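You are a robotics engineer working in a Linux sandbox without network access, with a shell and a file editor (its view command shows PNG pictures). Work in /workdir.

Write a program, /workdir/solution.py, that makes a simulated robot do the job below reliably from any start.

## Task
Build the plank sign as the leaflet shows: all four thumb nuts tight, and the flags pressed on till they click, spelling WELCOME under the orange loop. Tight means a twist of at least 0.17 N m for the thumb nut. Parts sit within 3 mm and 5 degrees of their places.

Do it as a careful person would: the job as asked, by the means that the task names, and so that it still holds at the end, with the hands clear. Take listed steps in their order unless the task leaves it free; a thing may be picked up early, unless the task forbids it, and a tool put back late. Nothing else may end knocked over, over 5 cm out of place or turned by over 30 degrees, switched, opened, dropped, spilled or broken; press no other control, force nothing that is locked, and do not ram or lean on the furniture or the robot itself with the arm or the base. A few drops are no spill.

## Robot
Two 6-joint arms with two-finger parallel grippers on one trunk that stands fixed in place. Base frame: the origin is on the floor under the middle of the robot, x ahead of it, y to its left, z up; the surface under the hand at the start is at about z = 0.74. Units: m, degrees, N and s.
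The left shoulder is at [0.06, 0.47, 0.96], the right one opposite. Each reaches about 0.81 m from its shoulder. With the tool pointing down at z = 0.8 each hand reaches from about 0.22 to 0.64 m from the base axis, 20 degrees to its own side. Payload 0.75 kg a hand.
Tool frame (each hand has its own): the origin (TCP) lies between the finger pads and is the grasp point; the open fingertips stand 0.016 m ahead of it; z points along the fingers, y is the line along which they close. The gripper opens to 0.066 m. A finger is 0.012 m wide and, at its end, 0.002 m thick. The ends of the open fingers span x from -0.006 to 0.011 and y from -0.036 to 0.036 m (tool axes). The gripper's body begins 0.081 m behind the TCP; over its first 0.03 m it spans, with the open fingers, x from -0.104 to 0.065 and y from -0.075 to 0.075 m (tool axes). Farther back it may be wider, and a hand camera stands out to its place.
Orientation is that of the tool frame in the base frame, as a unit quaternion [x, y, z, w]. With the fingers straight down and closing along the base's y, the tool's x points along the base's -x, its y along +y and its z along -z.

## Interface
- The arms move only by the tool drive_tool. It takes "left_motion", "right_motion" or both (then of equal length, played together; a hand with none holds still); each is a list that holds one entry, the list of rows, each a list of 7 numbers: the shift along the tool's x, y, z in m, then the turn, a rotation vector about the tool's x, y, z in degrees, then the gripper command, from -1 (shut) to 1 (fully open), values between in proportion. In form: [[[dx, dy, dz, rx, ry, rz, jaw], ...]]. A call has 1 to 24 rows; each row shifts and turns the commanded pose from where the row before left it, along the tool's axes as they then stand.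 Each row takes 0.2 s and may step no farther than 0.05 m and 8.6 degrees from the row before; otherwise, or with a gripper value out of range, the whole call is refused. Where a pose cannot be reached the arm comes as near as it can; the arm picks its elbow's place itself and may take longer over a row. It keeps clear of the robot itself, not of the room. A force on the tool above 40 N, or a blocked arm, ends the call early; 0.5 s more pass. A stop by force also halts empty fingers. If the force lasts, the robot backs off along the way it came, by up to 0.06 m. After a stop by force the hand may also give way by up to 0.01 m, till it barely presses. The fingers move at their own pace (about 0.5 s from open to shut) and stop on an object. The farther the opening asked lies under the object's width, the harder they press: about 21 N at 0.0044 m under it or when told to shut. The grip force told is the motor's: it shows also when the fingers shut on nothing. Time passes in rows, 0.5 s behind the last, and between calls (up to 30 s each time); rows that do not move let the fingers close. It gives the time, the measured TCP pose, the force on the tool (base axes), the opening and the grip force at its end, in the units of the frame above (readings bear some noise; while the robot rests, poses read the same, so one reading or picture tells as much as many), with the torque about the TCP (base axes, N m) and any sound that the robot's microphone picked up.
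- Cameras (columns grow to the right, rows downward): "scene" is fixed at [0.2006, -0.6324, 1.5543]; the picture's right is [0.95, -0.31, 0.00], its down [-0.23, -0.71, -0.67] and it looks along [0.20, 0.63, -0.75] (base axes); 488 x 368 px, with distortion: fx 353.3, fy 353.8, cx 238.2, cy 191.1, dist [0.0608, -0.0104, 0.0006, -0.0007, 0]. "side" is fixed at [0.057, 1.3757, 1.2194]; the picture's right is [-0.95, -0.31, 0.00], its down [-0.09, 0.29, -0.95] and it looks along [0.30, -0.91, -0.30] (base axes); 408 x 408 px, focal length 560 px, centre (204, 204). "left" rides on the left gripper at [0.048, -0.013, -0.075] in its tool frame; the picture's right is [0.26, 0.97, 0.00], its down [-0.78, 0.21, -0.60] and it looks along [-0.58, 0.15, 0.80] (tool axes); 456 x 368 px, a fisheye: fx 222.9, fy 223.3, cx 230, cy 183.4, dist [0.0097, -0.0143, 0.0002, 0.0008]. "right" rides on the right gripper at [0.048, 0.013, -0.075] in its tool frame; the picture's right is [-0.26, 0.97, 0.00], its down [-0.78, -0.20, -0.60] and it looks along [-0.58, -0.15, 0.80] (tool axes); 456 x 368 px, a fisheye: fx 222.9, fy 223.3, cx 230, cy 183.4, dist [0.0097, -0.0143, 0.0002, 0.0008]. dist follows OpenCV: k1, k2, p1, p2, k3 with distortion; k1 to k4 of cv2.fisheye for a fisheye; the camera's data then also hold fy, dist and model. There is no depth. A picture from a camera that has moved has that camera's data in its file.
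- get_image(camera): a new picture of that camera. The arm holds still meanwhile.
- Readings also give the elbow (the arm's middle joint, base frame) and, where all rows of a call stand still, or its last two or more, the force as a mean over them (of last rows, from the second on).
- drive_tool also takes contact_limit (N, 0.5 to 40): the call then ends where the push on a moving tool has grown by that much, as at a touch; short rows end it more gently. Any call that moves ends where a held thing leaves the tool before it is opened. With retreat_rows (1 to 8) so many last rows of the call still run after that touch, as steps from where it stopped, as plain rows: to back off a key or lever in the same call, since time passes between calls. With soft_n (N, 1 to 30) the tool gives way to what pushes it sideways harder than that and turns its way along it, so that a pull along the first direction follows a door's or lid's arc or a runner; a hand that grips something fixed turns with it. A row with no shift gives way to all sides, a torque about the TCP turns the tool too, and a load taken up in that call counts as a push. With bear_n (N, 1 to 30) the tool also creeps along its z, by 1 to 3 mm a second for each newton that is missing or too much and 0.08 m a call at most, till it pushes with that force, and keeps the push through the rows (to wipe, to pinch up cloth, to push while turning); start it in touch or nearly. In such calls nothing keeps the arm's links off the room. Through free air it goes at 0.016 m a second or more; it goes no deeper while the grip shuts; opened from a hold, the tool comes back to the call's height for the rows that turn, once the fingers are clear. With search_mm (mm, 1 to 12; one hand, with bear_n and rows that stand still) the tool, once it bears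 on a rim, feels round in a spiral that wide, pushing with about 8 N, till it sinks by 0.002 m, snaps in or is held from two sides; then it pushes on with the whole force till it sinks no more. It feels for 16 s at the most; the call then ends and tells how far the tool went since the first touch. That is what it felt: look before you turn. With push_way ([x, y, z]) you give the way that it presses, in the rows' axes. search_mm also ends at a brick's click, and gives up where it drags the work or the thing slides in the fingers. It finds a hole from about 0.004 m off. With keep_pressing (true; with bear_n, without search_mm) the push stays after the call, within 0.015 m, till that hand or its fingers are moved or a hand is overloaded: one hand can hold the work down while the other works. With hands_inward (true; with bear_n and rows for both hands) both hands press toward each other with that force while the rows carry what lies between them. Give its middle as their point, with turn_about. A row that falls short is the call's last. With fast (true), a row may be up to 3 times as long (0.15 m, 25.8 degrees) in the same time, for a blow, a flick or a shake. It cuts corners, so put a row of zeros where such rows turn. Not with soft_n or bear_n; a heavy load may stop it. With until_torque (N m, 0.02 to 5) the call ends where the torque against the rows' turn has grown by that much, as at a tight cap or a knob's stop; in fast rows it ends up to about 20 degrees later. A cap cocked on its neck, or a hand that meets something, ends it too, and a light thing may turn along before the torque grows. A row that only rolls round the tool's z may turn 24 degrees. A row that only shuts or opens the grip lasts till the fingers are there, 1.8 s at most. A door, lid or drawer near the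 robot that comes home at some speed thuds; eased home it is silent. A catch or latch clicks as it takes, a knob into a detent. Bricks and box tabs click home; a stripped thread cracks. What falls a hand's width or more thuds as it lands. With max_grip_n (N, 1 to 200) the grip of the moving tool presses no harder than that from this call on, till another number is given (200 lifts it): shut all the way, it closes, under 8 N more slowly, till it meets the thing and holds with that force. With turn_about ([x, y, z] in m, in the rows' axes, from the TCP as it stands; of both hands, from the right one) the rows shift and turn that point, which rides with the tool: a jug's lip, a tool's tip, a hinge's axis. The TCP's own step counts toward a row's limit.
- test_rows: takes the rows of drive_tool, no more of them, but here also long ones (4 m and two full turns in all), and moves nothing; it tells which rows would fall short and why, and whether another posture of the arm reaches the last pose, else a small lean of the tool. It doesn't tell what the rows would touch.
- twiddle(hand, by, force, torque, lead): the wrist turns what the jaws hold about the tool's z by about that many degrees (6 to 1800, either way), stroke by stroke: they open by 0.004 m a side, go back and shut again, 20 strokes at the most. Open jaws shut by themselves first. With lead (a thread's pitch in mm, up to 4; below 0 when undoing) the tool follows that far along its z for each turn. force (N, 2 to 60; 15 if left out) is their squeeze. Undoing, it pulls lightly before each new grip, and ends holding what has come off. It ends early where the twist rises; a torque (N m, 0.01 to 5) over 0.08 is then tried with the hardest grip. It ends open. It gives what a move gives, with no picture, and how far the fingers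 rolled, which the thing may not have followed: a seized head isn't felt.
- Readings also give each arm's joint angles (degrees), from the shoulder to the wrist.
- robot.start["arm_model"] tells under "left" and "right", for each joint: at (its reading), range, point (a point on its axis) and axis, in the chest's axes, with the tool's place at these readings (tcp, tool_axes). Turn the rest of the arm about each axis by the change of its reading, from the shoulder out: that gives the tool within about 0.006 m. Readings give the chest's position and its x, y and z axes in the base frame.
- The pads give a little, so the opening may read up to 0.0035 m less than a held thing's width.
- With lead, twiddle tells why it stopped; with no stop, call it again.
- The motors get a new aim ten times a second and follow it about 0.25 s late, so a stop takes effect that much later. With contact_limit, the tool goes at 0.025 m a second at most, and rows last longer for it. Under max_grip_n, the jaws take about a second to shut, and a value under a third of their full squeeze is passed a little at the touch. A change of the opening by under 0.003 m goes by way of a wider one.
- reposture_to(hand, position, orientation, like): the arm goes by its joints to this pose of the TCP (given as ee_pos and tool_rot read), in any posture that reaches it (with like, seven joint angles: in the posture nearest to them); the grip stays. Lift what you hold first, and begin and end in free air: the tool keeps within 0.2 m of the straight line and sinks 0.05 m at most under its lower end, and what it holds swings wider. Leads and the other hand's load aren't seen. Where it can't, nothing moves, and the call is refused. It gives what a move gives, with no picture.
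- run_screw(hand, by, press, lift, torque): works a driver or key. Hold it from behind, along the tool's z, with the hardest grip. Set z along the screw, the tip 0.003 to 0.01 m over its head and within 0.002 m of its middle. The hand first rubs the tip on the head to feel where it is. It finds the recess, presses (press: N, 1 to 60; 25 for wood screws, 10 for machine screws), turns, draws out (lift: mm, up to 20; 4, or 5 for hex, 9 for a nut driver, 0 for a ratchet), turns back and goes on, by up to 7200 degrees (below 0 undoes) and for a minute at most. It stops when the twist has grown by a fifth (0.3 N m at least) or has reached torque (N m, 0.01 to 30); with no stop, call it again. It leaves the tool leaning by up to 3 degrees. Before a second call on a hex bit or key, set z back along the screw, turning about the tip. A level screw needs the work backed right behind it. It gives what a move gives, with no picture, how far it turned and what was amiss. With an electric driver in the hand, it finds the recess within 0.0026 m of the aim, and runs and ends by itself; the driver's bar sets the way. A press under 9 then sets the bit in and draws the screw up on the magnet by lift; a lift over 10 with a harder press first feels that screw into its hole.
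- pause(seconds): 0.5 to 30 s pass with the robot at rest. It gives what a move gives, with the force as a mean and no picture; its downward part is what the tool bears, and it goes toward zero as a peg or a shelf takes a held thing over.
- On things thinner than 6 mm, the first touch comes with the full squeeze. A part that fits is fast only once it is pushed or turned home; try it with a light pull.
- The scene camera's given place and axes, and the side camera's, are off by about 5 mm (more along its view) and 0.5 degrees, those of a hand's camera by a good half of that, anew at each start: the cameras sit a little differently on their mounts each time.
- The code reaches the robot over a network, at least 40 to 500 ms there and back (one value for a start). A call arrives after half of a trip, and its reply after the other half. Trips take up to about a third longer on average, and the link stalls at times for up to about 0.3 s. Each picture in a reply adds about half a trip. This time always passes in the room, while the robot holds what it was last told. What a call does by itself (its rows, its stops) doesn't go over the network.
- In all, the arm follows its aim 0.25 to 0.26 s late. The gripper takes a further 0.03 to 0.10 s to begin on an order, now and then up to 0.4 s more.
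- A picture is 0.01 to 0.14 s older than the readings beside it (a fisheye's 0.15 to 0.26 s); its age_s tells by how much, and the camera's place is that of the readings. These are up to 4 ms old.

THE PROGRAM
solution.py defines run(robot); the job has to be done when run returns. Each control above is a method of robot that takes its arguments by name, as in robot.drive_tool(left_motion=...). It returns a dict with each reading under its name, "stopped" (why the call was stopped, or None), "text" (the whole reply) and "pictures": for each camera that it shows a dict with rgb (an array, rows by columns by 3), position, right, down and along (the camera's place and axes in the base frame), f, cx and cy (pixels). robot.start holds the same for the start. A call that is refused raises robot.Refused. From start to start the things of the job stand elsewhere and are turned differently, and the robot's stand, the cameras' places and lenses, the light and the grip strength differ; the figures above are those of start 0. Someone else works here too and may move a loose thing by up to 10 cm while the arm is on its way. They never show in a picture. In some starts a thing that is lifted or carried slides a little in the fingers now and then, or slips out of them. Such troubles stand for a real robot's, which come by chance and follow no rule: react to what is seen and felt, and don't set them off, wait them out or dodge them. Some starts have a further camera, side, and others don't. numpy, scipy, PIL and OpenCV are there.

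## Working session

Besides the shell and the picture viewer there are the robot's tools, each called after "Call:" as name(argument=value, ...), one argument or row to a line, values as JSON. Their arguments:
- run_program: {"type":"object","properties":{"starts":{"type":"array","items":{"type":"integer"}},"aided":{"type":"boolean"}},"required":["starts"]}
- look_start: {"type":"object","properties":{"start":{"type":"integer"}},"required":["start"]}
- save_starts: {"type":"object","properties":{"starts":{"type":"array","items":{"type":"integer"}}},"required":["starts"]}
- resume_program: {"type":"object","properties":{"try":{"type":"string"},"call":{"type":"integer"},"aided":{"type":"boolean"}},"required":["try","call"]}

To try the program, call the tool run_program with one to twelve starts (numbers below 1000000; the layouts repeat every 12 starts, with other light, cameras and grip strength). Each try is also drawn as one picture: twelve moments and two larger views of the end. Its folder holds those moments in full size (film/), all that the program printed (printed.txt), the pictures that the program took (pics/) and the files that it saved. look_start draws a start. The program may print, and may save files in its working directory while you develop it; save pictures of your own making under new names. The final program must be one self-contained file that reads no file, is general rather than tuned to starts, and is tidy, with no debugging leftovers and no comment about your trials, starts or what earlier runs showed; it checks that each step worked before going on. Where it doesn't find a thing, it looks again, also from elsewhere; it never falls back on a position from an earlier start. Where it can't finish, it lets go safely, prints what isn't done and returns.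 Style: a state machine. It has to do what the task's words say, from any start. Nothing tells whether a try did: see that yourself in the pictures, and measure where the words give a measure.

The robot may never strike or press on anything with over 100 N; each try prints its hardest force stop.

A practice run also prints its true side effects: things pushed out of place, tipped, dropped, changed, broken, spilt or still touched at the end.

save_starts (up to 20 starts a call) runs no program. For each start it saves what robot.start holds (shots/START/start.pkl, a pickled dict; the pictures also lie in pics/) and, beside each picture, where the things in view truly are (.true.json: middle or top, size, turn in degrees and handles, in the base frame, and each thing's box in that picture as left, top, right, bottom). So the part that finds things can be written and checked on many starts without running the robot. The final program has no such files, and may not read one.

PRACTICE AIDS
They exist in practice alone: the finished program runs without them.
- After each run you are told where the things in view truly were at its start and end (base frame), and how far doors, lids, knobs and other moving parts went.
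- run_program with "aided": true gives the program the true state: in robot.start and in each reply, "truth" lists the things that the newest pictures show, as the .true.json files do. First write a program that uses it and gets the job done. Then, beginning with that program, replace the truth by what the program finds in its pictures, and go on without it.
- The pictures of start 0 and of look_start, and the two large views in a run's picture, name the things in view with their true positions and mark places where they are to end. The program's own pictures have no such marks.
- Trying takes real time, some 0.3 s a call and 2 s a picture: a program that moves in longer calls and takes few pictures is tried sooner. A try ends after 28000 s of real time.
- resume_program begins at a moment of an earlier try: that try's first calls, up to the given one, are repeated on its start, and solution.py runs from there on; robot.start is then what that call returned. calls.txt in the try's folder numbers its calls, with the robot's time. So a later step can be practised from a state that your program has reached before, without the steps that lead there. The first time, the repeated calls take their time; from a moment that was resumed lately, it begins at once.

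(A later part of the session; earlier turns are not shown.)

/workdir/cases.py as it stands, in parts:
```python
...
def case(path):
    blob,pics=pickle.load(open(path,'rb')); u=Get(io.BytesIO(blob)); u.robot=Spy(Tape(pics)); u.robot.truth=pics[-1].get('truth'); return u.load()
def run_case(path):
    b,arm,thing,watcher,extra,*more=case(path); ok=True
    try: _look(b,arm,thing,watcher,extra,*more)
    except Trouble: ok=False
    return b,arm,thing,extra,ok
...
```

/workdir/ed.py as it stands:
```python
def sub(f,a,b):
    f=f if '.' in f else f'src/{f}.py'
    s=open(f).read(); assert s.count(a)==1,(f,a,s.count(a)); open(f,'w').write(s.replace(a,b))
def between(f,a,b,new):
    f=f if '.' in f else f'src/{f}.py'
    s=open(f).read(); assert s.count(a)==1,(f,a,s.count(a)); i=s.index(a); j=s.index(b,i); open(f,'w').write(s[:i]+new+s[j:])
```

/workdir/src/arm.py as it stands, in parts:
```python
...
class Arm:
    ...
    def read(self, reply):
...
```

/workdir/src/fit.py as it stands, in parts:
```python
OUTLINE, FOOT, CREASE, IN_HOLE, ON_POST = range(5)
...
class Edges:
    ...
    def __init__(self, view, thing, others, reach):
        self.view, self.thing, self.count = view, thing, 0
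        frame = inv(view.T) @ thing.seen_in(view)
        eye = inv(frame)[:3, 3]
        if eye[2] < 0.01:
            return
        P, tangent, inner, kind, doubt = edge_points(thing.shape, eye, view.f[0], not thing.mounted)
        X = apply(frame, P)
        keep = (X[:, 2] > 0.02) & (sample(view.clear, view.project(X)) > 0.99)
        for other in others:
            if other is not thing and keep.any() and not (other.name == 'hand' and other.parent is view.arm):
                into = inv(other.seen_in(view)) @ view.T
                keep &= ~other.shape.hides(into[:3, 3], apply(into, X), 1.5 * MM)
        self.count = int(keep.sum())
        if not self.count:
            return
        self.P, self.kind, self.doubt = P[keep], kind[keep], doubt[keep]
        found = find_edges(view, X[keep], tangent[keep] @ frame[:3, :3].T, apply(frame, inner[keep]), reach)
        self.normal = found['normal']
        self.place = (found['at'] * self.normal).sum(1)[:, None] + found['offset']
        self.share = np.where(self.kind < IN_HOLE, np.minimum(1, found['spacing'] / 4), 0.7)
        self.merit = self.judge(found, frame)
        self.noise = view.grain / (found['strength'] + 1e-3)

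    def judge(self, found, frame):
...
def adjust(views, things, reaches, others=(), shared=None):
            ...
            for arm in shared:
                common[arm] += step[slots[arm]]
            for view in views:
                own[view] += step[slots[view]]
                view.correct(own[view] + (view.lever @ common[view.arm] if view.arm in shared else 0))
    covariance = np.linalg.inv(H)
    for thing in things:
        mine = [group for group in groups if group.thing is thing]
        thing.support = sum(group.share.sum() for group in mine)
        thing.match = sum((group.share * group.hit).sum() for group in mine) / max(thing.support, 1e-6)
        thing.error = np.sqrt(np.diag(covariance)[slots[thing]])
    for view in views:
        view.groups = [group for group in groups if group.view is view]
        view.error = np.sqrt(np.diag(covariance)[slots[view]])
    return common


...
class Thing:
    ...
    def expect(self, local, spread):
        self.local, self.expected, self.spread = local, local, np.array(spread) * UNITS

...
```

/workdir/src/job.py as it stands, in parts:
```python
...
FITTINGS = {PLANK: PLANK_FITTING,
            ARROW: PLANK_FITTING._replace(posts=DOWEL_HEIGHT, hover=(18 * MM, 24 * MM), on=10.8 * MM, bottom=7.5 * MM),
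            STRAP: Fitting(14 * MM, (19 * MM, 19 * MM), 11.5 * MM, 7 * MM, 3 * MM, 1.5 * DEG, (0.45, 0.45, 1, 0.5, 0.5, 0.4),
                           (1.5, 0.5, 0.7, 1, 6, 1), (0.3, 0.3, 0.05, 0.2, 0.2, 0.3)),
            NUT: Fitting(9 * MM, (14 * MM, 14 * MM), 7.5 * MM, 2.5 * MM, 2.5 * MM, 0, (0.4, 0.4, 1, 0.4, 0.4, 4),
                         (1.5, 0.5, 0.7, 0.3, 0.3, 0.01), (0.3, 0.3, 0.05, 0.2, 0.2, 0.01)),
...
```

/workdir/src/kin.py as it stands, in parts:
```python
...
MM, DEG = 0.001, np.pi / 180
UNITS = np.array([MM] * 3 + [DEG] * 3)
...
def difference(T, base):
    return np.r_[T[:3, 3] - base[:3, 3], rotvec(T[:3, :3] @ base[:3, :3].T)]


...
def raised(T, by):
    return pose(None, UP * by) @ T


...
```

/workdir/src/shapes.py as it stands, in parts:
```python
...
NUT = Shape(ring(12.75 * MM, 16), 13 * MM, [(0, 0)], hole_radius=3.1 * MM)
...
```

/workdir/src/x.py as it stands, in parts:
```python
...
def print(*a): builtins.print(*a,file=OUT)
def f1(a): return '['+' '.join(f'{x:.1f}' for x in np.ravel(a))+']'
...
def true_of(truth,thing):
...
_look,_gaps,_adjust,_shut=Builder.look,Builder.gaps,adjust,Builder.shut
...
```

```bash
cd /workdir; cat src/job.py
```

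```text
SURVEY = {'left': [(0.33, 0.05, -20, -15), (0.42, 0.06, -30, 20), (0.46, 0.17, -30, -10), (0.40, 0.20, 70, -15),
                   (0.50, 0.36, 0, 10), (0.50, 0.60, 0, 10), (0.44, 0.60, 0, -15), (0.33, 0.60, 0, -15),
                   (0.44, 0.38, -90, -15), (0.33, 0.33, 0, -15)],
          'right': [(0.33, -0.05, 20, -15), (0.40, -0.04, 30, 20), (0.45, -0.15, 25, -10), (0.40, -0.20, -70, -15),
                    (0.50, -0.17, 10, 20), (0.50, -0.40, 0, 20), (0.46, -0.42, 0, -10), (0.33, -0.42, 0, -15),
                    (0.42, -0.30, 90, -15), (0.33, -0.24, 0, -15)]}
SURVEY_HEIGHT = TABLE + 0.18
SLACK, MOST_PULLS, MOST_SETBACKS = 16 * MM, 7, 20
STROKE, MOST_STROKES = 163 * DEG, 14
SNUG, FIRM, TIGHT = 0.13, 0.25, 0.31

Fitting = namedtuple('Fitting', 'posts hover on bottom sweep yaw leeway in_hand on_seat')
PLANK_FITTING = Fitting(STUD_HEIGHT, (27 * MM, 35 * MM), 19 * MM, 12 * MM, 4 * MM, 1.2 * DEG, (0.45, 0.45, 1, 0.4, 0.4, 0.13),
                        (1.5, 0.5, 0.7, 1, 6, 1), (0.3, 0.3, 0.05, 0.2, 0.03, 0.08))
FITTINGS = {PLANK: PLANK_FITTING,
            ARROW: PLANK_FITTING._replace(posts=DOWEL_HEIGHT, hover=(18 * MM, 24 * MM), on=10.8 * MM, bottom=7.5 * MM),
            STRAP: Fitting(14 * MM, (19 * MM, 19 * MM), 11.5 * MM, 7 * MM, 3 * MM, 1.5 * DEG, (0.45, 0.45, 1, 0.5, 0.5, 0.4),
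                           (1.5, 0.5, 0.7, 1, 6, 1), (0.3, 0.3, 0.05, 0.2, 0.2, 0.3)),
            NUT: Fitting(9 * MM, (14 * MM, 14 * MM), 7.5 * MM, 2.5 * MM, 2.5 * MM, 0, (0.4, 0.4, 1, 0.4, 0.4, 4),
                         (1.5, 0.5, 0.7, 0.3, 0.3, 0.01), (0.3, 0.3, 0.05, 0.2, 0.2, 0.01)),
            FLAG: Fitting(PEG_HEIGHT, (12 * MM, 12 * MM), 6 * MM, 2 * MM, 2.5 * MM, 0, (0.45, 0.45, 1, 0.5, 0.5, 0.8),
                          (1.5, 0.5, 0.7, 1, 2, 1.5), (0.3, 0.3, 0.05, 0.2, 0.2, 2))}


class Builder:
    """The state machine. Each state is a method that does its step, checks it and returns the next state."""

    def __init__(self, robot):
        self.robot = robot
        self.arms = [Arm(robot, side) for side in ('left', 'right')]
        self.scene = Scene()
        self.planner = Planner(self.scene, self.arms)
        self.todo = list(LEAFLET)
        self.calibrated = False
        self.setbacks = self.pulls = self.pushes = self.strokes = self.clicks = 0
        self.pull = self.transfer = self.arm = self.part = self.seat = self.origin = self.watch = None

    def step(self, state):
        try:
            return state()
        except (Trouble, self.robot.Refused) as trouble:
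            print(f'{state.__name__}: {trouble}')
            self.setbacks += 1
            return self.recover if self.setbacks < MOST_SETBACKS + 2 else self.report

    # Seeing

    def other(self, arm):
        return self.arms[arm is self.arms[0]]

    def look(self, arm, thing, watcher=None, extra=(), steady=False):
        """Takes a picture and fits a thing to it, together with what sits on it and what the hand holds.

        Steady, the hand has hardly moved since the last look, so that the thing's height and slant still hold.
        """
        views = [arm.picture()]
        if watcher:
            views.append(watcher.picture())
            views[1].spread = UNITS * ((2, 2, 1.5, 0.2, 0.2, 0.2) if self.watch else (4, 4, 3, 0.4, 0.4, 0.5))
            views[1].reckoned = self.watch.tool if self.watch else views[1].reckoned
            self.watch = views[1]
        group = [thing] + (self.scene.mounted if thing is self.scene.board else []) + list(extra)
        fitted = group + [arm.held] * bool(arm.held)
        others = [each for each in self.scene.things if each not in fitted] + arm.bodies
        if steady:
            thing.expect(thing.local, (3, 3, 0.6, 0.15, 0.15, 1))
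        else:
            thing.expect_resting((6, 6, 2, 0.35, 0.35, {BOARD: 1.5, NUT: 0.01, FLAG: 4}.get(thing.shape, 2)))
        if track(views, group, fitted, others) < (0.73 if thing.shape is BOARD else 0.68):
            raise Trouble(f'the {thing.name} is not where it was')
        return views[0]

    def gaps(self, steady=False):
        """How far the held part's two ends are from their places on the board."""
        part = self.part
        watcher = self.other(self.arm) if part.shape in (PLANK, ARROW) else None
        view = self.look(self.arm, self.scene.board, watcher, steady=steady)
        ends = lift((part.shape.holes or [(0, 0)])[0] * np.array([[1], [-1]]))
        return apply(inv(self.scene.board.T) @ part.seen_in(view), ends) - apply(self.seat, ends)

    # Moving

    def grasp(self, arm, thing, grasp):
        """Brings the fingers round a thing, looking on the way down, and shuts them; gives its pose in the hand."""
        def above(height):
            return raised(level(thing.T), height) @ grasp.T

        self.other(arm).park()
        arm.aim_jaws(OPENING)
        arm.travel(above(HOVER))
        self.look(arm, thing)
        arm.aim_jaws(grasp.opening)
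        for _ in range(3):
            arm.settle(above(grasp.depth + 6 * MM))
            self.look(arm, thing)
            if np.linalg.norm((above(0) - arm.tool)[:2, 3]) < 2.5 * MM:
                break
        arm.settle(above(0), (1, 1, 1, 0.5, 0.5, 0.5), 4 * MM)
        in_hand = inv(arm.tool) @ thing.T
        self.shut(arm, thing, grasp.width)
        return in_hand

    @staticmethod
    def shut(arm, thing, width):
        arm.grip(0)
        if not width - 4.5 * MM < arm.width < width + 2 * MM:
            raise Trouble(f'the fingers missed the {thing.name}')

    def hover(self, *heights):
        """The tool's pose that holds the part over its seat with its two ends at these heights."""
        holes = self.part.shape.holes
        slant = (heights[0] - heights[-1]) / (holes[-1][0] - holes[0][0]) if len(holes) > 1 else 0
        over = self.scene.board.T @ raised(self.seat, np.mean(heights)) @ pose(rotation([0, slant, 0]))
        return over @ inv(self.part.local)

    def centre(self, heights):
        """Brings the held part's holes over their posts. A strap hides the studs, so it is aimed from beside them."""
        arm, leeway = self.arm, FITTINGS[self.part.shape].leeway
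        beside = -22 * MM * np.sign(self.seat[0, 3]) * (self.part.shape is STRAP)
        arm.move(pose(None, beside * self.scene.board.T[:3, 0]) @ self.hover(*heights + 3 * MM), 4 * MM)
        self.gaps()
        if beside:
            return arm.settle(self.hover(*heights), leeway, 6 * MM)
        for _ in range(4):
            arm.creep(self.hover(*heights), leeway)
            gaps = self.gaps(True)
            if np.linalg.norm(gaps[:, :2], axis=1).max() < 1.2 * MM and np.abs(gaps[:, 2] - heights).max() < 2.5 * MM:
                break

    def hold_down(self):
        """The other hand presses on its end of the sign, so that the board does not turn with the nut."""
        holder, board = self.other(self.arm), self.scene.board

        def tips(height):
            spots = apply(board.T, [(x, y, PLANK.height + height) for x in (-0.1, 0.1) for y in (-ROW, ROW)])
            spot = spots[np.linalg.norm(spots - holder.shoulder, axis=1).argmin()]
            return down(spot, 0, 0, -12 * holder.outward) @ pose(None, (-PAD, 0, -TIP))

        holder.aim_jaws(2 * MM)
        holder.travel(tips(HOVER))
        self.look(holder, board)
        holder.settle(tips(4 * MM), (2, 2, 2, 1, 1, 2))
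        if not holder.bear_down(14, 0.024):
            raise Trouble('the hand that holds the board down finds no rest')

    def lay_down(self, place):
        arm, part = self.arm, self.part
        arm.travel(raised(place, 8 * MM) @ inv(part.local))
        arm.settle(raised(place, 0.5 * MM) @ inv(part.local), step=3 * MM)
        self.let_go()
        part.lay(place)

    def let_go(self):
        """Opens the fingers; the part is then a loose one where the hand had it."""
        arm, part = self.arm, self.part
        if arm.held:
            part.local, part.parent, arm.held = part.T, None, None
        arm.grip(min(self.transfer.grasp.opening, arm.width + 13 * MM))

    def expect_on_seat(self, height, doubt):
        self.part.parent = self.scene.board
        self.part.expect(raised(self.seat, height), (1.5, 1.5, doubt, 0.5, 0.3, 10 * FITTINGS[self.part.shape].on_seat[5]))

    def regrip(self):
        """Opens round the nut, sets the hand on the stud's axis, turns it back and shuts it again."""
        arm, nut, board = self.arm, self.part, self.scene.board

        def on_axis():
            return fingertips_at((board.T @ self.seat)[:3, 3] - 9.5 * MM * UP, heading(arm.tool) / DEG, 0, 1.5 * MM)

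        arm.resume(True)
        arm.grip(0.037)
        self.expect_on_seat(np.clip(nut.local[2, 3] - self.seat[2, 3], 0, 6 * MM), 2)
        self.look(arm, board, extra=[nut])
        if nut.match < 0.5 or np.linalg.norm((nut.local - self.seat)[:2, 3]) > 3.5 * MM:
            raise Trouble('the nut is not on its stud')
        arm.creep(on_axis(), (1.5, 1.5, 2, 1, 1, 5))
        arm.roll_to(-STROKE)
        arm.creep(on_axis(), (0.8, 0.8, 1.2, 0.7, 0.7, 5))
        self.shut(arm, nut, 2 * NUT.radius)

    def holds_well(self):
        return self.arm.width > self.transfer.grasp.width - 4.5 * MM and self.part.support > 5 and self.part.match > 0.6

    # States

    def survey(self):
        """Takes pictures of the whole table, each time from slightly other places, and finds what is still needed."""
        views, names = [], [name for name, _ in self.todo]
        x_shift, y_shift = ring(0.02, 5)[self.setbacks % 5] * (self.setbacks > 0)
        for arm in self.arms:
            self.other(arm).park()
            arm.aim_jaws(OPENING)
            if arm.adrift:
                arm.anchor()
            for x, y, yaw, pitch in SURVEY[arm.side]:
                T = down((x + x_shift, y + y_shift, SURVEY_HEIGHT), yaw, pitch)
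                if arm.posture(T) is not None:
                    arm.move(T, 0.045)
                    views.append(arm.picture())
                    views[-1].spread = WANDER
        if not self.calibrated:
            for arm in self.arms:
                arm.mount = pose(None, mount_shift([view for view in views if view.arm is arm])) @ arm.nominal_mount
            align_pictures(self.arms, views)
        for arm in self.arms:
            arm.wood = table_tint([view for view in views if view.arm is arm])
        self.scene.find(views, names)
        for reaches in ((16, 10, 6), (6, 4, 3)):
            unknown = {} if self.calibrated else dict.fromkeys(self.arms, CALIBRATION)
            for arm, errors in adjust(views, self.scene.things + [self.scene.tray], reaches, shared=unknown).items():
                arm.errors = arm.errors + errors
            for view in views:
                view.reckon()
        self.scene.sift(names)
        self.calibrated, self.pull = True, None
        return self.choose

    def choose(self):
        """Picks what to do next for the first step of the leaflet that is not done."""
        if not self.todo:
            return self.inspect
        scene, (name, seat) = self.scene, self.todo[0]
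        parts = [part for part in scene.loose if part.name == name]
        if not parts:
            raise Trouble(f'the {name} is not to be seen')
        astray = Bench(scene, self.arms).astray if self.pulls < MOST_PULLS else 0
        if astray > SLACK * (3 if scene.mounted else 1):
            return self.make_way
        target = Thing(name, SHAPES[name], scene.board.T @ seat)
        for part in parts:
            if scene.is_threaded(part, seat, FITTINGS[part.shape].posts):
                self.begin(self.planner.on_seat(part, seat))
                return self.return_to_nut if part.shape is NUT else self.verify
        for part in scene.loose:
            if part not in parts and target.distance(part.corners).min() < 0:
                return self.begin(self.planner.aside(part, shunned=[scene.board]))
        transfer = self.planner.to_seat(parts, seat)
        return self.make_way if not transfer and astray > 5 * MM else self.begin(transfer)

    def begin(self, transfer):
        if not transfer or not np.isfinite(transfer.cost):
            raise Trouble(f'no hand has a way to go on with the {self.todo[0][0]}')
        self.transfer, self.arm, self.part = transfer, transfer.arm, transfer.part
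        self.seat = inv(self.scene.board.T) @ transfer.place
        self.origin, self.watch, self.pushes, self.strokes, self.clicks = self.part.T, None, 0, 0, self.arm.clicks
        return self.fetch

    def make_way(self):
        """Plans the board's way to where the hands reach it, and takes a part out of that way if one lies in it."""
        bench = Bench(self.scene, self.arms)
        self.pull = self.pull or bench.plan()
        parts, met = bench.in_the_way(self.pull.swept)
        if not met.any():
            return self.drag
        swept = [Thing('board', BOARD, flat(x, y, TABLE, turn / DEG)) for x, y, turn in self.pull.swept]
        for part in (part for part, near in zip(parts, met) if near):
            transfer = self.planner.aside(part, shunned=swept)
            if transfer:
                return self.begin(transfer)
        return self.drag

    def drag(self):
        """Draws the board along by one of its studs."""
        (arm, stud, grasp, path, _), board = self.pull, self.scene.board
        self.pull, self.pulls = None, self.pulls + 1
        self.grasp(arm, board, grasp)
        height, joints = board.T[2, 3], [arm.goal]
        path = trail(np.r_[board.T[:2, 3], heading(board.T)][None], stud, turned_by(path[-1], stud))[1:, 0]
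        for x, y, turn in path:
            joints += arm.line(flat(x, y, height, turn / DEG) @ grasp.T, 5 * MM, joints[-1])
        arm.follow(joints[1:])
        board.local = arm.tool @ inv(grasp.T)
        arm.ease()
        arm.grip(grasp.opening)
        arm.follow(arm.way_up(CLEAR + 0.04))
        self.look(arm, board)
        return self.choose

    def fetch(self):
        """Takes up a part."""
        arm, part, grasp = self.arm, self.part, self.transfer.grasp
        in_hand = self.grasp(arm, part, grasp)
        self.origin = part.T
        offset = difference(in_hand, inv(grasp.T)) * [1, 0, 1, 0, part.shape is not NUT, 0]
        part.parent, arm.held = arm, part
        part.expect(shifted(inv(grasp.T), offset), FITTINGS[part.shape].in_hand)
        return self.present if self.transfer.mounts else self.relay

    def relay(self):
        """Lays the part down on a free spot, to be taken anew."""
        self.lay_down(self.transfer.place)
        return self.choose

    def present(self):
        """Carries the part over its seat; the other hand's camera comes to watch a plank's far end."""
        arm, part = self.arm, self.part
        arm.travel(self.hover(CLEAR + 0.004 - (self.scene.board.T @ self.seat)[2, 3] + part.shape.height))
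        if part.shape in (PLANK, ARROW):
            watcher, to_camera = self.other(arm), unit(arm.tool[:3, 0] * [1, 1, 0])
            spot = part.T[:3, 3] + 0.245 * to_camera + [0.015, 0, 0]
            watcher.aim_jaws(3 * MM)
            watcher.travel(down(lift(spot[:2], TABLE + 0.11)))
        if part.shape is NUT:
            self.hold_down()
        part.expect(part.local, np.array(FITTINGS[part.shape].in_hand) * [2, 1, 2, 1, 1, 1])
        self.gaps()
        if not self.holds_well():
            raise Trouble(f'the {part.name} does not sit in the hand as it should')
        return self.thread

    def thread(self):
        """Works the part's holes onto their posts."""
        arm, part, fitting = self.arm, self.part, FITTINGS[self.part.shape]
        on = np.zeros(2, bool)
        for _ in range(7):
            part.expect(part.local, fitting.in_hand)
            if on.any() and part.shape in (PLANK, ARROW):
                self.centre(np.where(on, fitting.bottom, fitting.posts + 4 * MM))
            else:
                self.centre(np.array(fitting.hover[::-1 if part.local[0, 0] > 0 else 1]))
            arm.wiggle(self.hover(fitting.bottom), fitting.posts - fitting.bottom, fitting.sweep, fitting.yaw,
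                       1.7 * MM if part.shape in LONG else 0.8 * MM)
            part.expect(part.local, np.array(fitting.in_hand) * [1, 1, 2, 1, 1, 1])
            gaps = self.gaps(True)
            if not self.holds_well():
                break
            on = (gaps[:, 2] < fitting.on) & (np.linalg.norm(gaps[:, :2], axis=1) < (4 * MM if part.shape in LONG else 2.2 * MM))
            if on.all():
                return {NUT: self.start_nut, FLAG: self.press}.get(part.shape, self.release)
        arm.ease()
        arm.move(self.hover(fitting.posts + 0.012), 3 * MM)
        raise Trouble(f'the {part.name} does not go on')

    def release(self):
        """Lets a plank or a strap slide home on its posts."""
        self.let_go()
        return self.verify

    def press(self):
        """Presses the held flag onto its peg."""
        if self.arm.clicks == self.clicks:
            self.arm.bear_down(20, 0.02)
        self.arm.ease()
        self.let_go()
        return self.verify

    def push(self):
        """Presses a part that stands proud of its seat home with the shut fingertips."""
        arm, part = self.arm, self.part
        self.pushes += 1
        if self.pushes > 3:
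            raise Trouble(f'the {part.name} does not go home')
        top = level(part.T) @ flat(0, 12 * MM * (part.shape is ARROW), 0)
        tips = top @ pose(self.transfer.grasp.T[:3, :3]) @ pose(None, (-PAD, 0, -TIP))
        arm.grip(0)
        arm.settle(raised(tips, 4 * MM), (0.7, 0.7, 1, 1, 1, 2))
        arm.bear_down(20 + 4 * self.pushes if part.shape is FLAG else 12, 0.03)
        arm.ease()
        return self.verify

    def start_nut(self):
        """Turns the nut back on the stud's tip till the hand has a whole stroke before it."""
        self.arm.roll_to(-STROKE)
        self.arm.held = None
        self.expect_on_seat(6 * MM, 2)
        return self.run_down

    def return_to_nut(self):
        """Takes hold of a nut that sits on its stud."""
        self.part.lay(flat(*self.part.T[:3, 3], heading(self.transfer.place) / DEG))
        self.grasp(self.arm, self.part, self.transfer.grasp)
        self.hold_down()
        self.expect_on_seat(3 * MM, 2)
        self.regrip()
        return self.run_down

    def run_down(self):
        """Turns the nut stroke by stroke till it meets the strap."""
        while self.strokes < MOST_STROKES:
            self.strokes += 1
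            if not self.arm.roll_to(STROKE, 15 * DEG, until_torque=SNUG):
                return self.tighten
            self.regrip()
        raise Trouble('the nut does not take the thread')

    def tighten(self):
        """Turns the nut on in small steps till the twist is reached; the readings include the joint's own friction."""
        arm, twists = self.arm, [0.0] * 6
        for step in range(24):
            if arm.rolled > STROKE - 5 * DEG or arm.width < 18 * MM:
                self.regrip()
            arm.roll_to(arm.rolled + 5 * DEG)
            twists.append(arm.twist)
            if np.mean(twists[-2:]) > TIGHT or np.mean(twists[-6:]) > FIRM:
                arm.ease()
                self.let_go()
                return self.verify
            if step > 2 and np.mean(twists[-3:]) < SNUG:
                return self.run_down
        raise Trouble('the nut does not get tight')

    def verify(self):
        """Looks whether the part that was let go sits in its place."""
        arm, part, board = self.arm, self.part, self.scene.board
        if self.watch is None:
            self.other(arm).park()
        above = raised(board.T @ self.seat, HOVER) @ self.transfer.grasp.T
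        arm.follow(arm.way_up(above[2, 3] - 0.015))
        arm.aim_jaws(OPENING)
        arm.travel(above)
        self.expect_on_seat(0, 3)
        self.look(arm, board, self.watch and self.watch.arm, [part])
        off = difference(part.local, self.seat)
        if part.match < 0.4 or np.linalg.norm(off[:2]) > 3 * MM or abs(off[5]) > 5 * DEG:
            raise Trouble(f'the {part.name} is not in its place')
        if part.shape is NUT and off[2] > 3 * MM:
            raise Trouble('the nut is not down on the strap')
        silent = part.shape is FLAG and arm.clicks == self.clicks and self.pushes < 2
        if silent or off[2] > 3 * MM:
            return self.push
        self.scene.mount(part, self.seat, FITTINGS[part.shape].on_seat)
        print('done:', self.todo.pop(0)[0])
        self.pulls = 0
        return self.choose

    def recover(self):
        """Puts back what the hand carries, or lets go of what rests on something, and takes the hands away."""
        for arm in self.arms:
            arm.resume()
            part = arm.held
            if part:
                height = (inv(self.scene.board.T) @ part.T - self.seat)[2, 3]
                carried = height > FITTINGS[part.shape].posts + 3 * MM and arm.width > self.transfer.grasp.width - 5 * MM
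                try:
                    self.lay_down(self.origin) if carried else self.let_go()
                finally:
                    arm.held = None
            arm.grip(min(arm.width + 13 * MM, OPENING))
            arm.park()
        return self.survey if self.setbacks < MOST_SETBACKS else self.report

    def inspect(self):
        """A last look at both halves of the sign."""
        for arm in self.arms:
            self.other(arm).park()
            x, y = self.scene.board.T[:2, 3]
            arm.aim_jaws(OPENING)
            arm.travel(down((x + 0.01, arm.outward * max(arm.outward * y + 0.05, 0), TABLE + 0.14), 0, -10))
            self.look(arm, self.scene.board)
        return self.report

    def report(self):
        for arm in self.arms:
            try:
                arm.park()
            except (Trouble, self.robot.Refused) as trouble:
                print(f'the {arm.side} hand is not clear: {trouble}')
        print('not done: ' + ', '.join(name for name, _ in self.todo) if self.todo else 'the sign is built')


def run(robot):
    builder = Builder(robot)
    state = builder.survey
    while state:
        state = builder.step(state)
```

```bash
cd /workdir; cat w23.py; cat cases.py; cat sm.sh; cat w15.py; ls runs
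```

```text
exec(open('cases.py').read())
import re
for run in sys.argv[1:]:
    ns=[int(m[1]) for l in open(f'runs/{run}/out.txt') if (m:=re.match(r' +(\d+) look (nut|.*\|\| nut)',l))]
    print(run)
    for n in ns:
        b,arm,thing,extra,ok=run_case(f'runs/{run}/k{n:04d}.pkl'); t=thing if thing.shape is NUT else arm.held or extra[0]
        g=[g for g in LAST[0].groups if g.thing is t][0]; r=true_of(b.robot.truth,t)
        print(n,'LHS'[0 if t is thing else 1 if arm.held else 2],' '.join(f'{g.hit[g.kind==k].sum()}/{(g.kind==k).sum()}' for k in range(4)),f'T{r[2]}' if r and r[2]>3 else '',end='; ')
    print()
exec(open('dev.py').read()); exec(open('src/x.py').read()); import io
from builtins import print
class Tape:
    Refused=KeyError; start={}
    def __init__(s,log): s.log=list(log)
    def __getattr__(s,n): return lambda **k: s.log.pop(0)
def case(path):
    blob,pics=pickle.load(open(path,'rb')); u=Get(io.BytesIO(blob)); u.robot=Spy(Tape(pics)); u.robot.truth=pics[-1].get('truth'); return u.load()
def run_case(path):
    b,arm,thing,watcher,extra,*more=case(path); ok=True
    try: _look(b,arm,thing,watcher,extra,*more)
    except Trouble: ok=False
    return b,arm,thing,extra,ok
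def error(b,thing,view):
    r=true_of(b.robot.truth,thing); rb=true_of(b.robot.truth,b.scene.board)
    if not r or not rb: return np.full(4,np.nan)
    T,U=inv(b.scene.board.T)@thing.seen_in(view),inv(rb[1])@r[1]; sym={PLANK:2,STRAP:2,NUT:0}.get(thing.shape,1)
    return np.r_[(T-U)[:3,3]/MM,wrapped((heading(T)-heading(U))*sym)/sym/DEG if sym else 0]
def pick(run,a,b): return [p for p in sorted(glob.glob(f'runs/{run}/k*.pkl')) if a<=int(p[-8:-4])<=b]
#!/bin/bash
# summary of a run's out.txt: per part the calls, wiggles and troubles
for d in "$@"; do echo "== $d"; python3 - "$d/out.txt" <<'PY'
import sys,re
out=[];gaps=0;clock=0
for l in open(sys.argv[1]):
    m=re.match(r'(\d+) t=(\d+) ([A-Z_]+)(.*)',l)
    if m:
        n,clock,s,rest=m.groups()
        if s=='FETCH':
            g=re.match(r' (.*) (left|right) tilt (\d+).*(mount|relay)',rest); out.append(f'{n}{"=" if g[4]=="mount" else ">"}{g[1][:3]}.{g[2][0]}{g[3] if g[3]!="0" else ""}')
        elif s in('DRAG','SURVEY','PUSH','RETURN_TO_NUT','RECOVER','INSPECT'): out.append(f'{n}{s}')
    elif l.startswith('      wiggle'): out.append('w')
    elif l.startswith('done'): out.append('ok;')
    elif l.startswith('   >'):
        t=l.strip()
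        if 'torque grew' not in t: out.append('click' if 'click' in t else '['+t[:90]+']')
    elif not l.startswith(' ') and l.strip(): out.append('!!'+l.strip()[:120]+'!!')
    elif l.startswith('  File'): out.append(l.strip()[-40:])
print(' '.join(out),f't={clock}')
PY
done
exec(open('cases.py').read())
_track=track; SH=[0]
def track(*a): SH[0]=_track(*a); return SH[0]
for spec in sys.argv[1:]:
    run,a,z,st=spec.split(':'); print(spec)
    for p in pick(run,int(a),int(z))[::int(st)]:
        t0=time.time(); b,arm,thing,extra,ok=run_case(p); t=arm.held or (extra and extra[0])
        r=true_of(b.robot.truth,thing)
        print(' ',p[-8:-4],thing.name[:3],f'{SH[0]:.2f}',t.name[:3]+f' m{t.match:.2f}' if t else '',f1(error(b,t,LAST[0])) if t else f1((thing.T-r[1])[:3,3]/MM) if r else '',end=';')
    print()
002_start7
003_start0
004_start0
005_start0
005_start2
005_start4
005_start7
005_start8
006_start7
008_start0
008_start4
008_start7
008_start8
009_start7
010_start0
010_start6
011_start0
011_start4
011_start7
012_start5
013_start5
014_start5
015_start5
016_start17
016_start5
017_start17
017_start5
018_start17
018_start5
019_start17
019_start5
020_start17
021_start0
021_start1
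021_start10
021_start11
021_start2
021_start3
021_start4
021_start5
021_start6
021_start7
021_start8
021_start9
022_start1
022_start3
022_start5
022_start6
023_start6
024_start1
024_start3
024_start5
024_start6
025_start3
026_start3
027_start1
027_start5
027_start6
```

```bash
cd /workdir; cat > e1.py <<'EOF'
from ed import *
sub('fit',"""        self.merit = self.judge(found, frame)
""","""        self.counted = self.share * (np.isin(self.kind, (OUTLINE, IN_HOLE)) | (thing.shape is not NUT))
        self.merit = self.judge(found, frame)
""")
sub('fit',"""        thing.support = sum(group.share.sum() for group in mine)
        thing.match = sum((group.share * group.hit).sum() for group in mine) / max(thing.support, 1e-6)""",
"""        thing.support = sum(group.counted.sum() for group in mine)
        thing.match = sum((group.counted * group.hit).sum() for group in mine) / max(thing.support, 1e-6)""")
EOF
python3 e1.py; cat > w24.py <<'EOF'
exec(open('cases.py').read())
import re
_track=track; SH=[0]
def track(*a): SH[0]=_track(*a); return SH[0]
for run in sys.argv[1:]:
    ns=[int(m[1]) for l in open(f'runs/{run}/out.txt') if (m:=re.match(r' +(\d+) look (nut|.*\|\| nut)',l))]
    print(run)
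    for n in ns:
        b,arm,thing,extra,ok=run_case(f'runs/{run}/k{n:04d}.pkl'); t=thing if thing.shape is NUT else arm.held or extra[0]
        r=true_of(b.robot.truth,t)
        print(n,'LHS'[0 if t is thing else 1 if arm.held else 2],f'{t.match:.2f}/{t.support:.0f} s{SH[0]:.2f}',f'T{r[2]}' if r and r[2]>3 else '',end='; ')
    print()
EOF
export OMP_NUM_THREADS=1; python3 w24.py 027_start1 027_start6 & python3 w24.py 026_start3 024_start3 > /tmp/b.txt; wait; cat /tmp/b.txt
```

```text
027_start1
60 L 1.00/19 s0.95 ; 62 L 1.00/18 s0.95 ; 305 L 1.00/19 s0.95 ; 308 L 1.00/18 s0.95 ; 317 L 1.00/20 s0.95 ; 319 L 0.95/19 s0.90 ; 366 L 1.00/20 s0.95 ; 370 L 0.95/19 s0.90 ; 382 H 0.58/12 s0.95 ; 
027_start6
46 L 1.00/20 s0.95 ; 50 L 1.00/19 s0.95 ; 57 L 1.00/20 s0.95 ; 59 L 1.00/18 s0.95 ; 67 L 1.00/17 s0.95 ; 69 L 1.00/17 s0.95 ; 429 L 1.00/19 s0.95 ; 433 L 1.00/18 s0.95 ; 447 L 1.00/19 s0.95 ; 455 L 0.95/19 s0.90 ; 464 L 0.95/19 s0.90 ; 484 H 0.60/12 s0.97 ; 486 H 0.89/12 s0.96 ; 495 H 1.00/12 s0.97 ; 504 H 1.00/12 s0.95 ; 514 H 0.53/13 s0.95 T36; 
026_start3
421 S 1.00/17 s0.97 ; 428 S 1.00/16 s0.98 ; 437 S 1.00/18 s0.97 ; 445 S 1.00/17 s0.98 ; 450 S 1.00/18 s0.98 ; 458 S 1.00/18 s0.99 ; 520 S 0.85/18 s0.93 ; 
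024_start3
62 L 1.00/19 s0.95 ; 69 L 1.00/19 s0.95 ; 79 L 1.00/19 s0.95 ; 83 L 1.00/17 s0.95 ; 346 L 1.00/20 s0.95 ; 351 L 0.95/18 s0.90 ; 363 L 1.00/19 s0.95 ; 371 L 0.95/19 s0.90 ; 379 H 0.33/12 s0.96 ; 381 H 1.00/12 s0.95 ; 387 H 1.00/12 s0.96 ; 392 H 1.00/12 s0.97 ; 394 H 1.00/12 s0.98 ; 401 H 1.00/12 s0.96 ; 407 H 1.00/12 s0.97 ; 413 S 1.00/16 s0.99 ; 420 S 1.00/16 s0.99 ; 427 S 1.00/18 s0.99 ; 434 S 1.00/17 s0.97 ; 443 S 1.00/17 s0.99 ; 451 S 1.00/17 s0.98 ; 464 S 1.00/18 s0.21 ; 
```

```bash
cd /workdir; python3 - <<'EOF'
import cv2,numpy as np
ims=[cv2.imread(f'runs/{r}/o{n:04d}.jpg') for r,n in (('024_start3',379),('024_start3',381),('027_start6',484),('027_start6',486))]
print([i.shape for i in ims])
cv2.imwrite('v/a.png',np.hstack([cv2.resize(i[250:480,340:580],None,fx=1.6,fy=1.6) for i in ims]))
EOF
```

```text
[(736, 912, 3), (736, 912, 3), (736, 912, 3), (736, 912, 3)]
```

View /workdir/v/a.png

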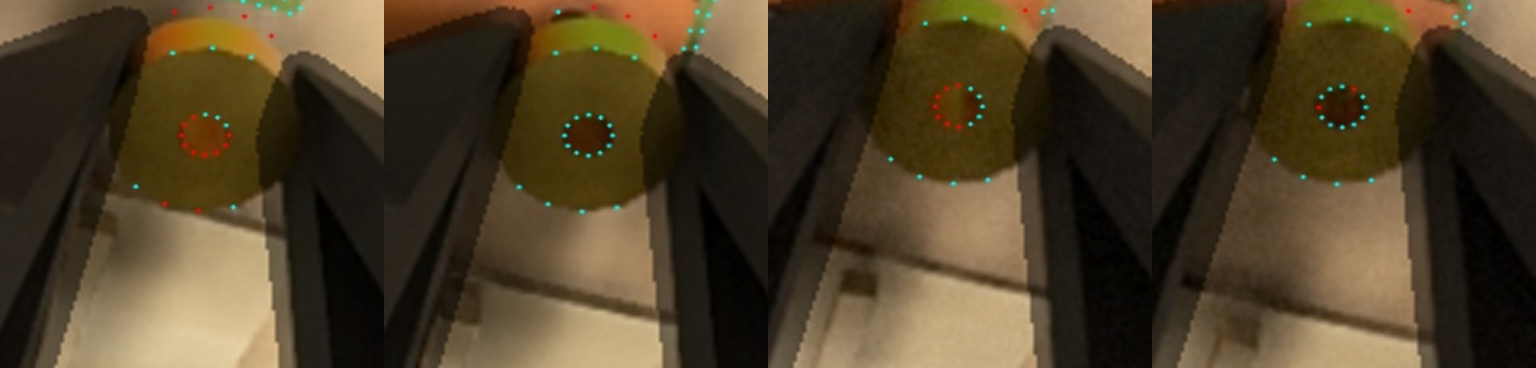

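```bash
cd /workdir; cat > w25.py <<'EOF'
exec(open('cases.py').read())
import re
for run in sys.argv[1:]:
    L=open(f'runs/{run}/out.txt').read().split('\n'); ns=[]
    for i,l in enumerate(L):
        if 'VERIFY' in l:
            for k in L[i+1:i+6]:
                if (m:=re.match(r' +(\d+) look',k)): ns.append(int(m[1])); break
    print(run)
    for n in ns:
        s=f' {n}'
        for dz,spread in ((0,None),(0,'t'),(-3,'t'),(-6,'t')):
            b,arm,thing,watcher,extra,*more=case(f'runs/{run}/k{n:04d}.pkl'); p=extra[0]
            if spread: p.expect(raised(b.seat,dz*MM),FITTINGS[p.shape].on_seat)
            try: _look(b,arm,thing,watcher,extra,*more)
            except Trouble: s+='!'
            off=difference(p.local,b.seat)/UNITS
            s+=f' {p.name[:3]} m{p.match:.2f}/{p.support:.0f} {f1(off[[0,1,2]])}' if not spread else f' | {p.match:.2f}'
        print(s)
EOF
export OMP_NUM_THREADS=1; python3 w25.py 027_start1 027_start6 > /tmp/a.txt & python3 w25.py 027_start5 024_start3 024_start1 > /tmp/b.txt; wait; cat /tmp/a.txt /tmp/b.txt
```

```text
027_start1
 151 pur m0.99/208 [-2.0 0.5 -0.6] | 0.99 | 0.97 | 0.94
 192 bla m0.89/209 [-0.7 0.4 -1.5] | 0.90 | 0.90 | 0.65
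 232 gre m0.96/218 [0.3 0.2 -0.3] | 0.95 | 0.96 | 0.87
 262 str m0.95/114 [0.8 -0.6 0.7] | 0.95 | 0.93 | 0.00
 303 str m0.97/112 [-1.3 -0.5 1.3] | 0.96 | 0.73 | 0.00
027_start6
 198 pur m0.98/200 [-1.0 -0.1 -1.0] | 0.98 | 0.96 | 0.94
 296 bla m0.93/203 [-0.2 0.8 -0.9] | 0.95 | 0.91 | 0.70
 334 gre m0.96/215 [0.7 -1.0 1.0] | 0.96 | 0.97 | 0.88
 368 str m0.95/115 [0.7 0.8 -0.2] | 0.96 | 0.94 | 0.00
 427 str m0.94/114 [-1.1 -1.1 1.5] | 0.93 | 0.89 | 0.00
027_start5
 134 pur m0.99/197 [1.1 0.0 -1.4] | 0.99 | 0.98 | 0.89
 171 bla m0.93/201 [-0.3 0.2 -1.2] | 0.94 | 0.91 | 0.76
 220 gre m0.97/205 [-3.6 -0.5 6.0] | 0.97 | 0.99 | 0.85
 269 gre m0.98/138 [0.3 -1.4 0.3] | 0.97 | 0.97 | 0.79
024_start3
 178 pur m0.98/214 [-0.4 -0.2 -2.0] | 0.97 | 0.98 | 0.98
 224 bla m0.96/285 [-1.1 -0.6 -0.6] | 0.95 | 0.95 | 0.74
 268 gre m0.98/214 [1.3 -0.3 0.6] | 1.00 | 0.96 | 0.82
 296 str m0.96/114 [0.6 0.9 0.4] | 0.96 | 0.82 | 0.00
 344 str m1.00/114 [-0.2 -1.9 1.6] | 1.00 | 0.88 | 0.00
024_start1
 169 pur m0.98/202 [-1.6 0.1 -1.3] | 0.98 | 0.98 | 0.97
 234 bla m0.93/206 [-0.4 0.1 -0.8] | 0.95 | 0.89 | 0.70
 279 gre m0.97/216 [1.3 -0.0 0.6] | 0.97 | 0.94 | 0.80
 319 str m0.94/114 [0.8 -0.4 1.4] | 0.95 | 0.76 | 0.00
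 368 str m0.94/113 [-1.4 0.2 0.9] | 0.94 | 0.72 | 0.00
```

```bash
cd /workdir; cat seg.sh; ./seg.sh 027_start5 215 272 | cut -c1-220
```

```text
#!/bin/bash
awk -v a=$2 -v b=$3 '{n=($1+0>0)?$1+0:n} n>=a&&n<=b' runs/$1/out.txt
  215 look board m0.88/67 mv[-2.8 0.9 0.2 0.1] err[-5.9 5.0 -1.1 0.7] F[-2.6 3.1 -1.5] || green  m0.97/180 err[-0.5 -0.6 -0.1 0.1] trueoff[0.9 -0.5 12.0 0.0] tilt 0
      gaps [0.4 -1.5 11.7] [0.4 -0.9 12.1] hand [2.7 0.5 0.2 0.1 0.7 0.2] w39.6
215 t=398 RELEASE
216 t=401 VERIFY
  220 look board m0.91/60 mv[1.0 -1.2 -0.2 -0.0] err[-4.9 3.8 -1.3 0.7] F[6.9 -8.5 -4.8] || green  m0.97/205 err[-4.5 0.1 6.0 0.1] trueoff[0.9 -0.5 0.0 0.0] tilt 0
verify: the green plank is not in its place
220 t=404 RECOVER
224 t=414 SURVEY
    bo m0.85 pu m0.99 bl m0.91 L m0.99 O m0.99 E m1.00 E m0.99 C m0.98 W m0.97 M m0.94 gr m0.96 st m0.98 st m0.98 nu m0.96 nu m0.95 nu m0.89 nu m0.93 cpu 31
265 t=478 CHOOSE
265 t=478 VERIFY
  269 look board m0.80/36 mv[-0.9 1.0 -1.5 -0.2] err[-5.6 4.7 -1.6 0.6] F[-10.2 13.4 1.4] || green  m0.98/138 err[-0.6 -0.9 0.3 0.1] trueoff[0.9 -0.5 0.0 0.0] tilt 0
done: green plank
269 t=516 CHOOSE
269 t=516 FETCH strap left tilt 0 open 16 cost 5.8 from [534.8 506.5 762.7] to [263.3 28.4 745.0] relay
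  271 look strap m1.00/115 mv[-0.6 0.2 0.6 -0.0] err[-10.8 7.7 2.8 1.3] F[-12.2 -0.7 1.0]
```

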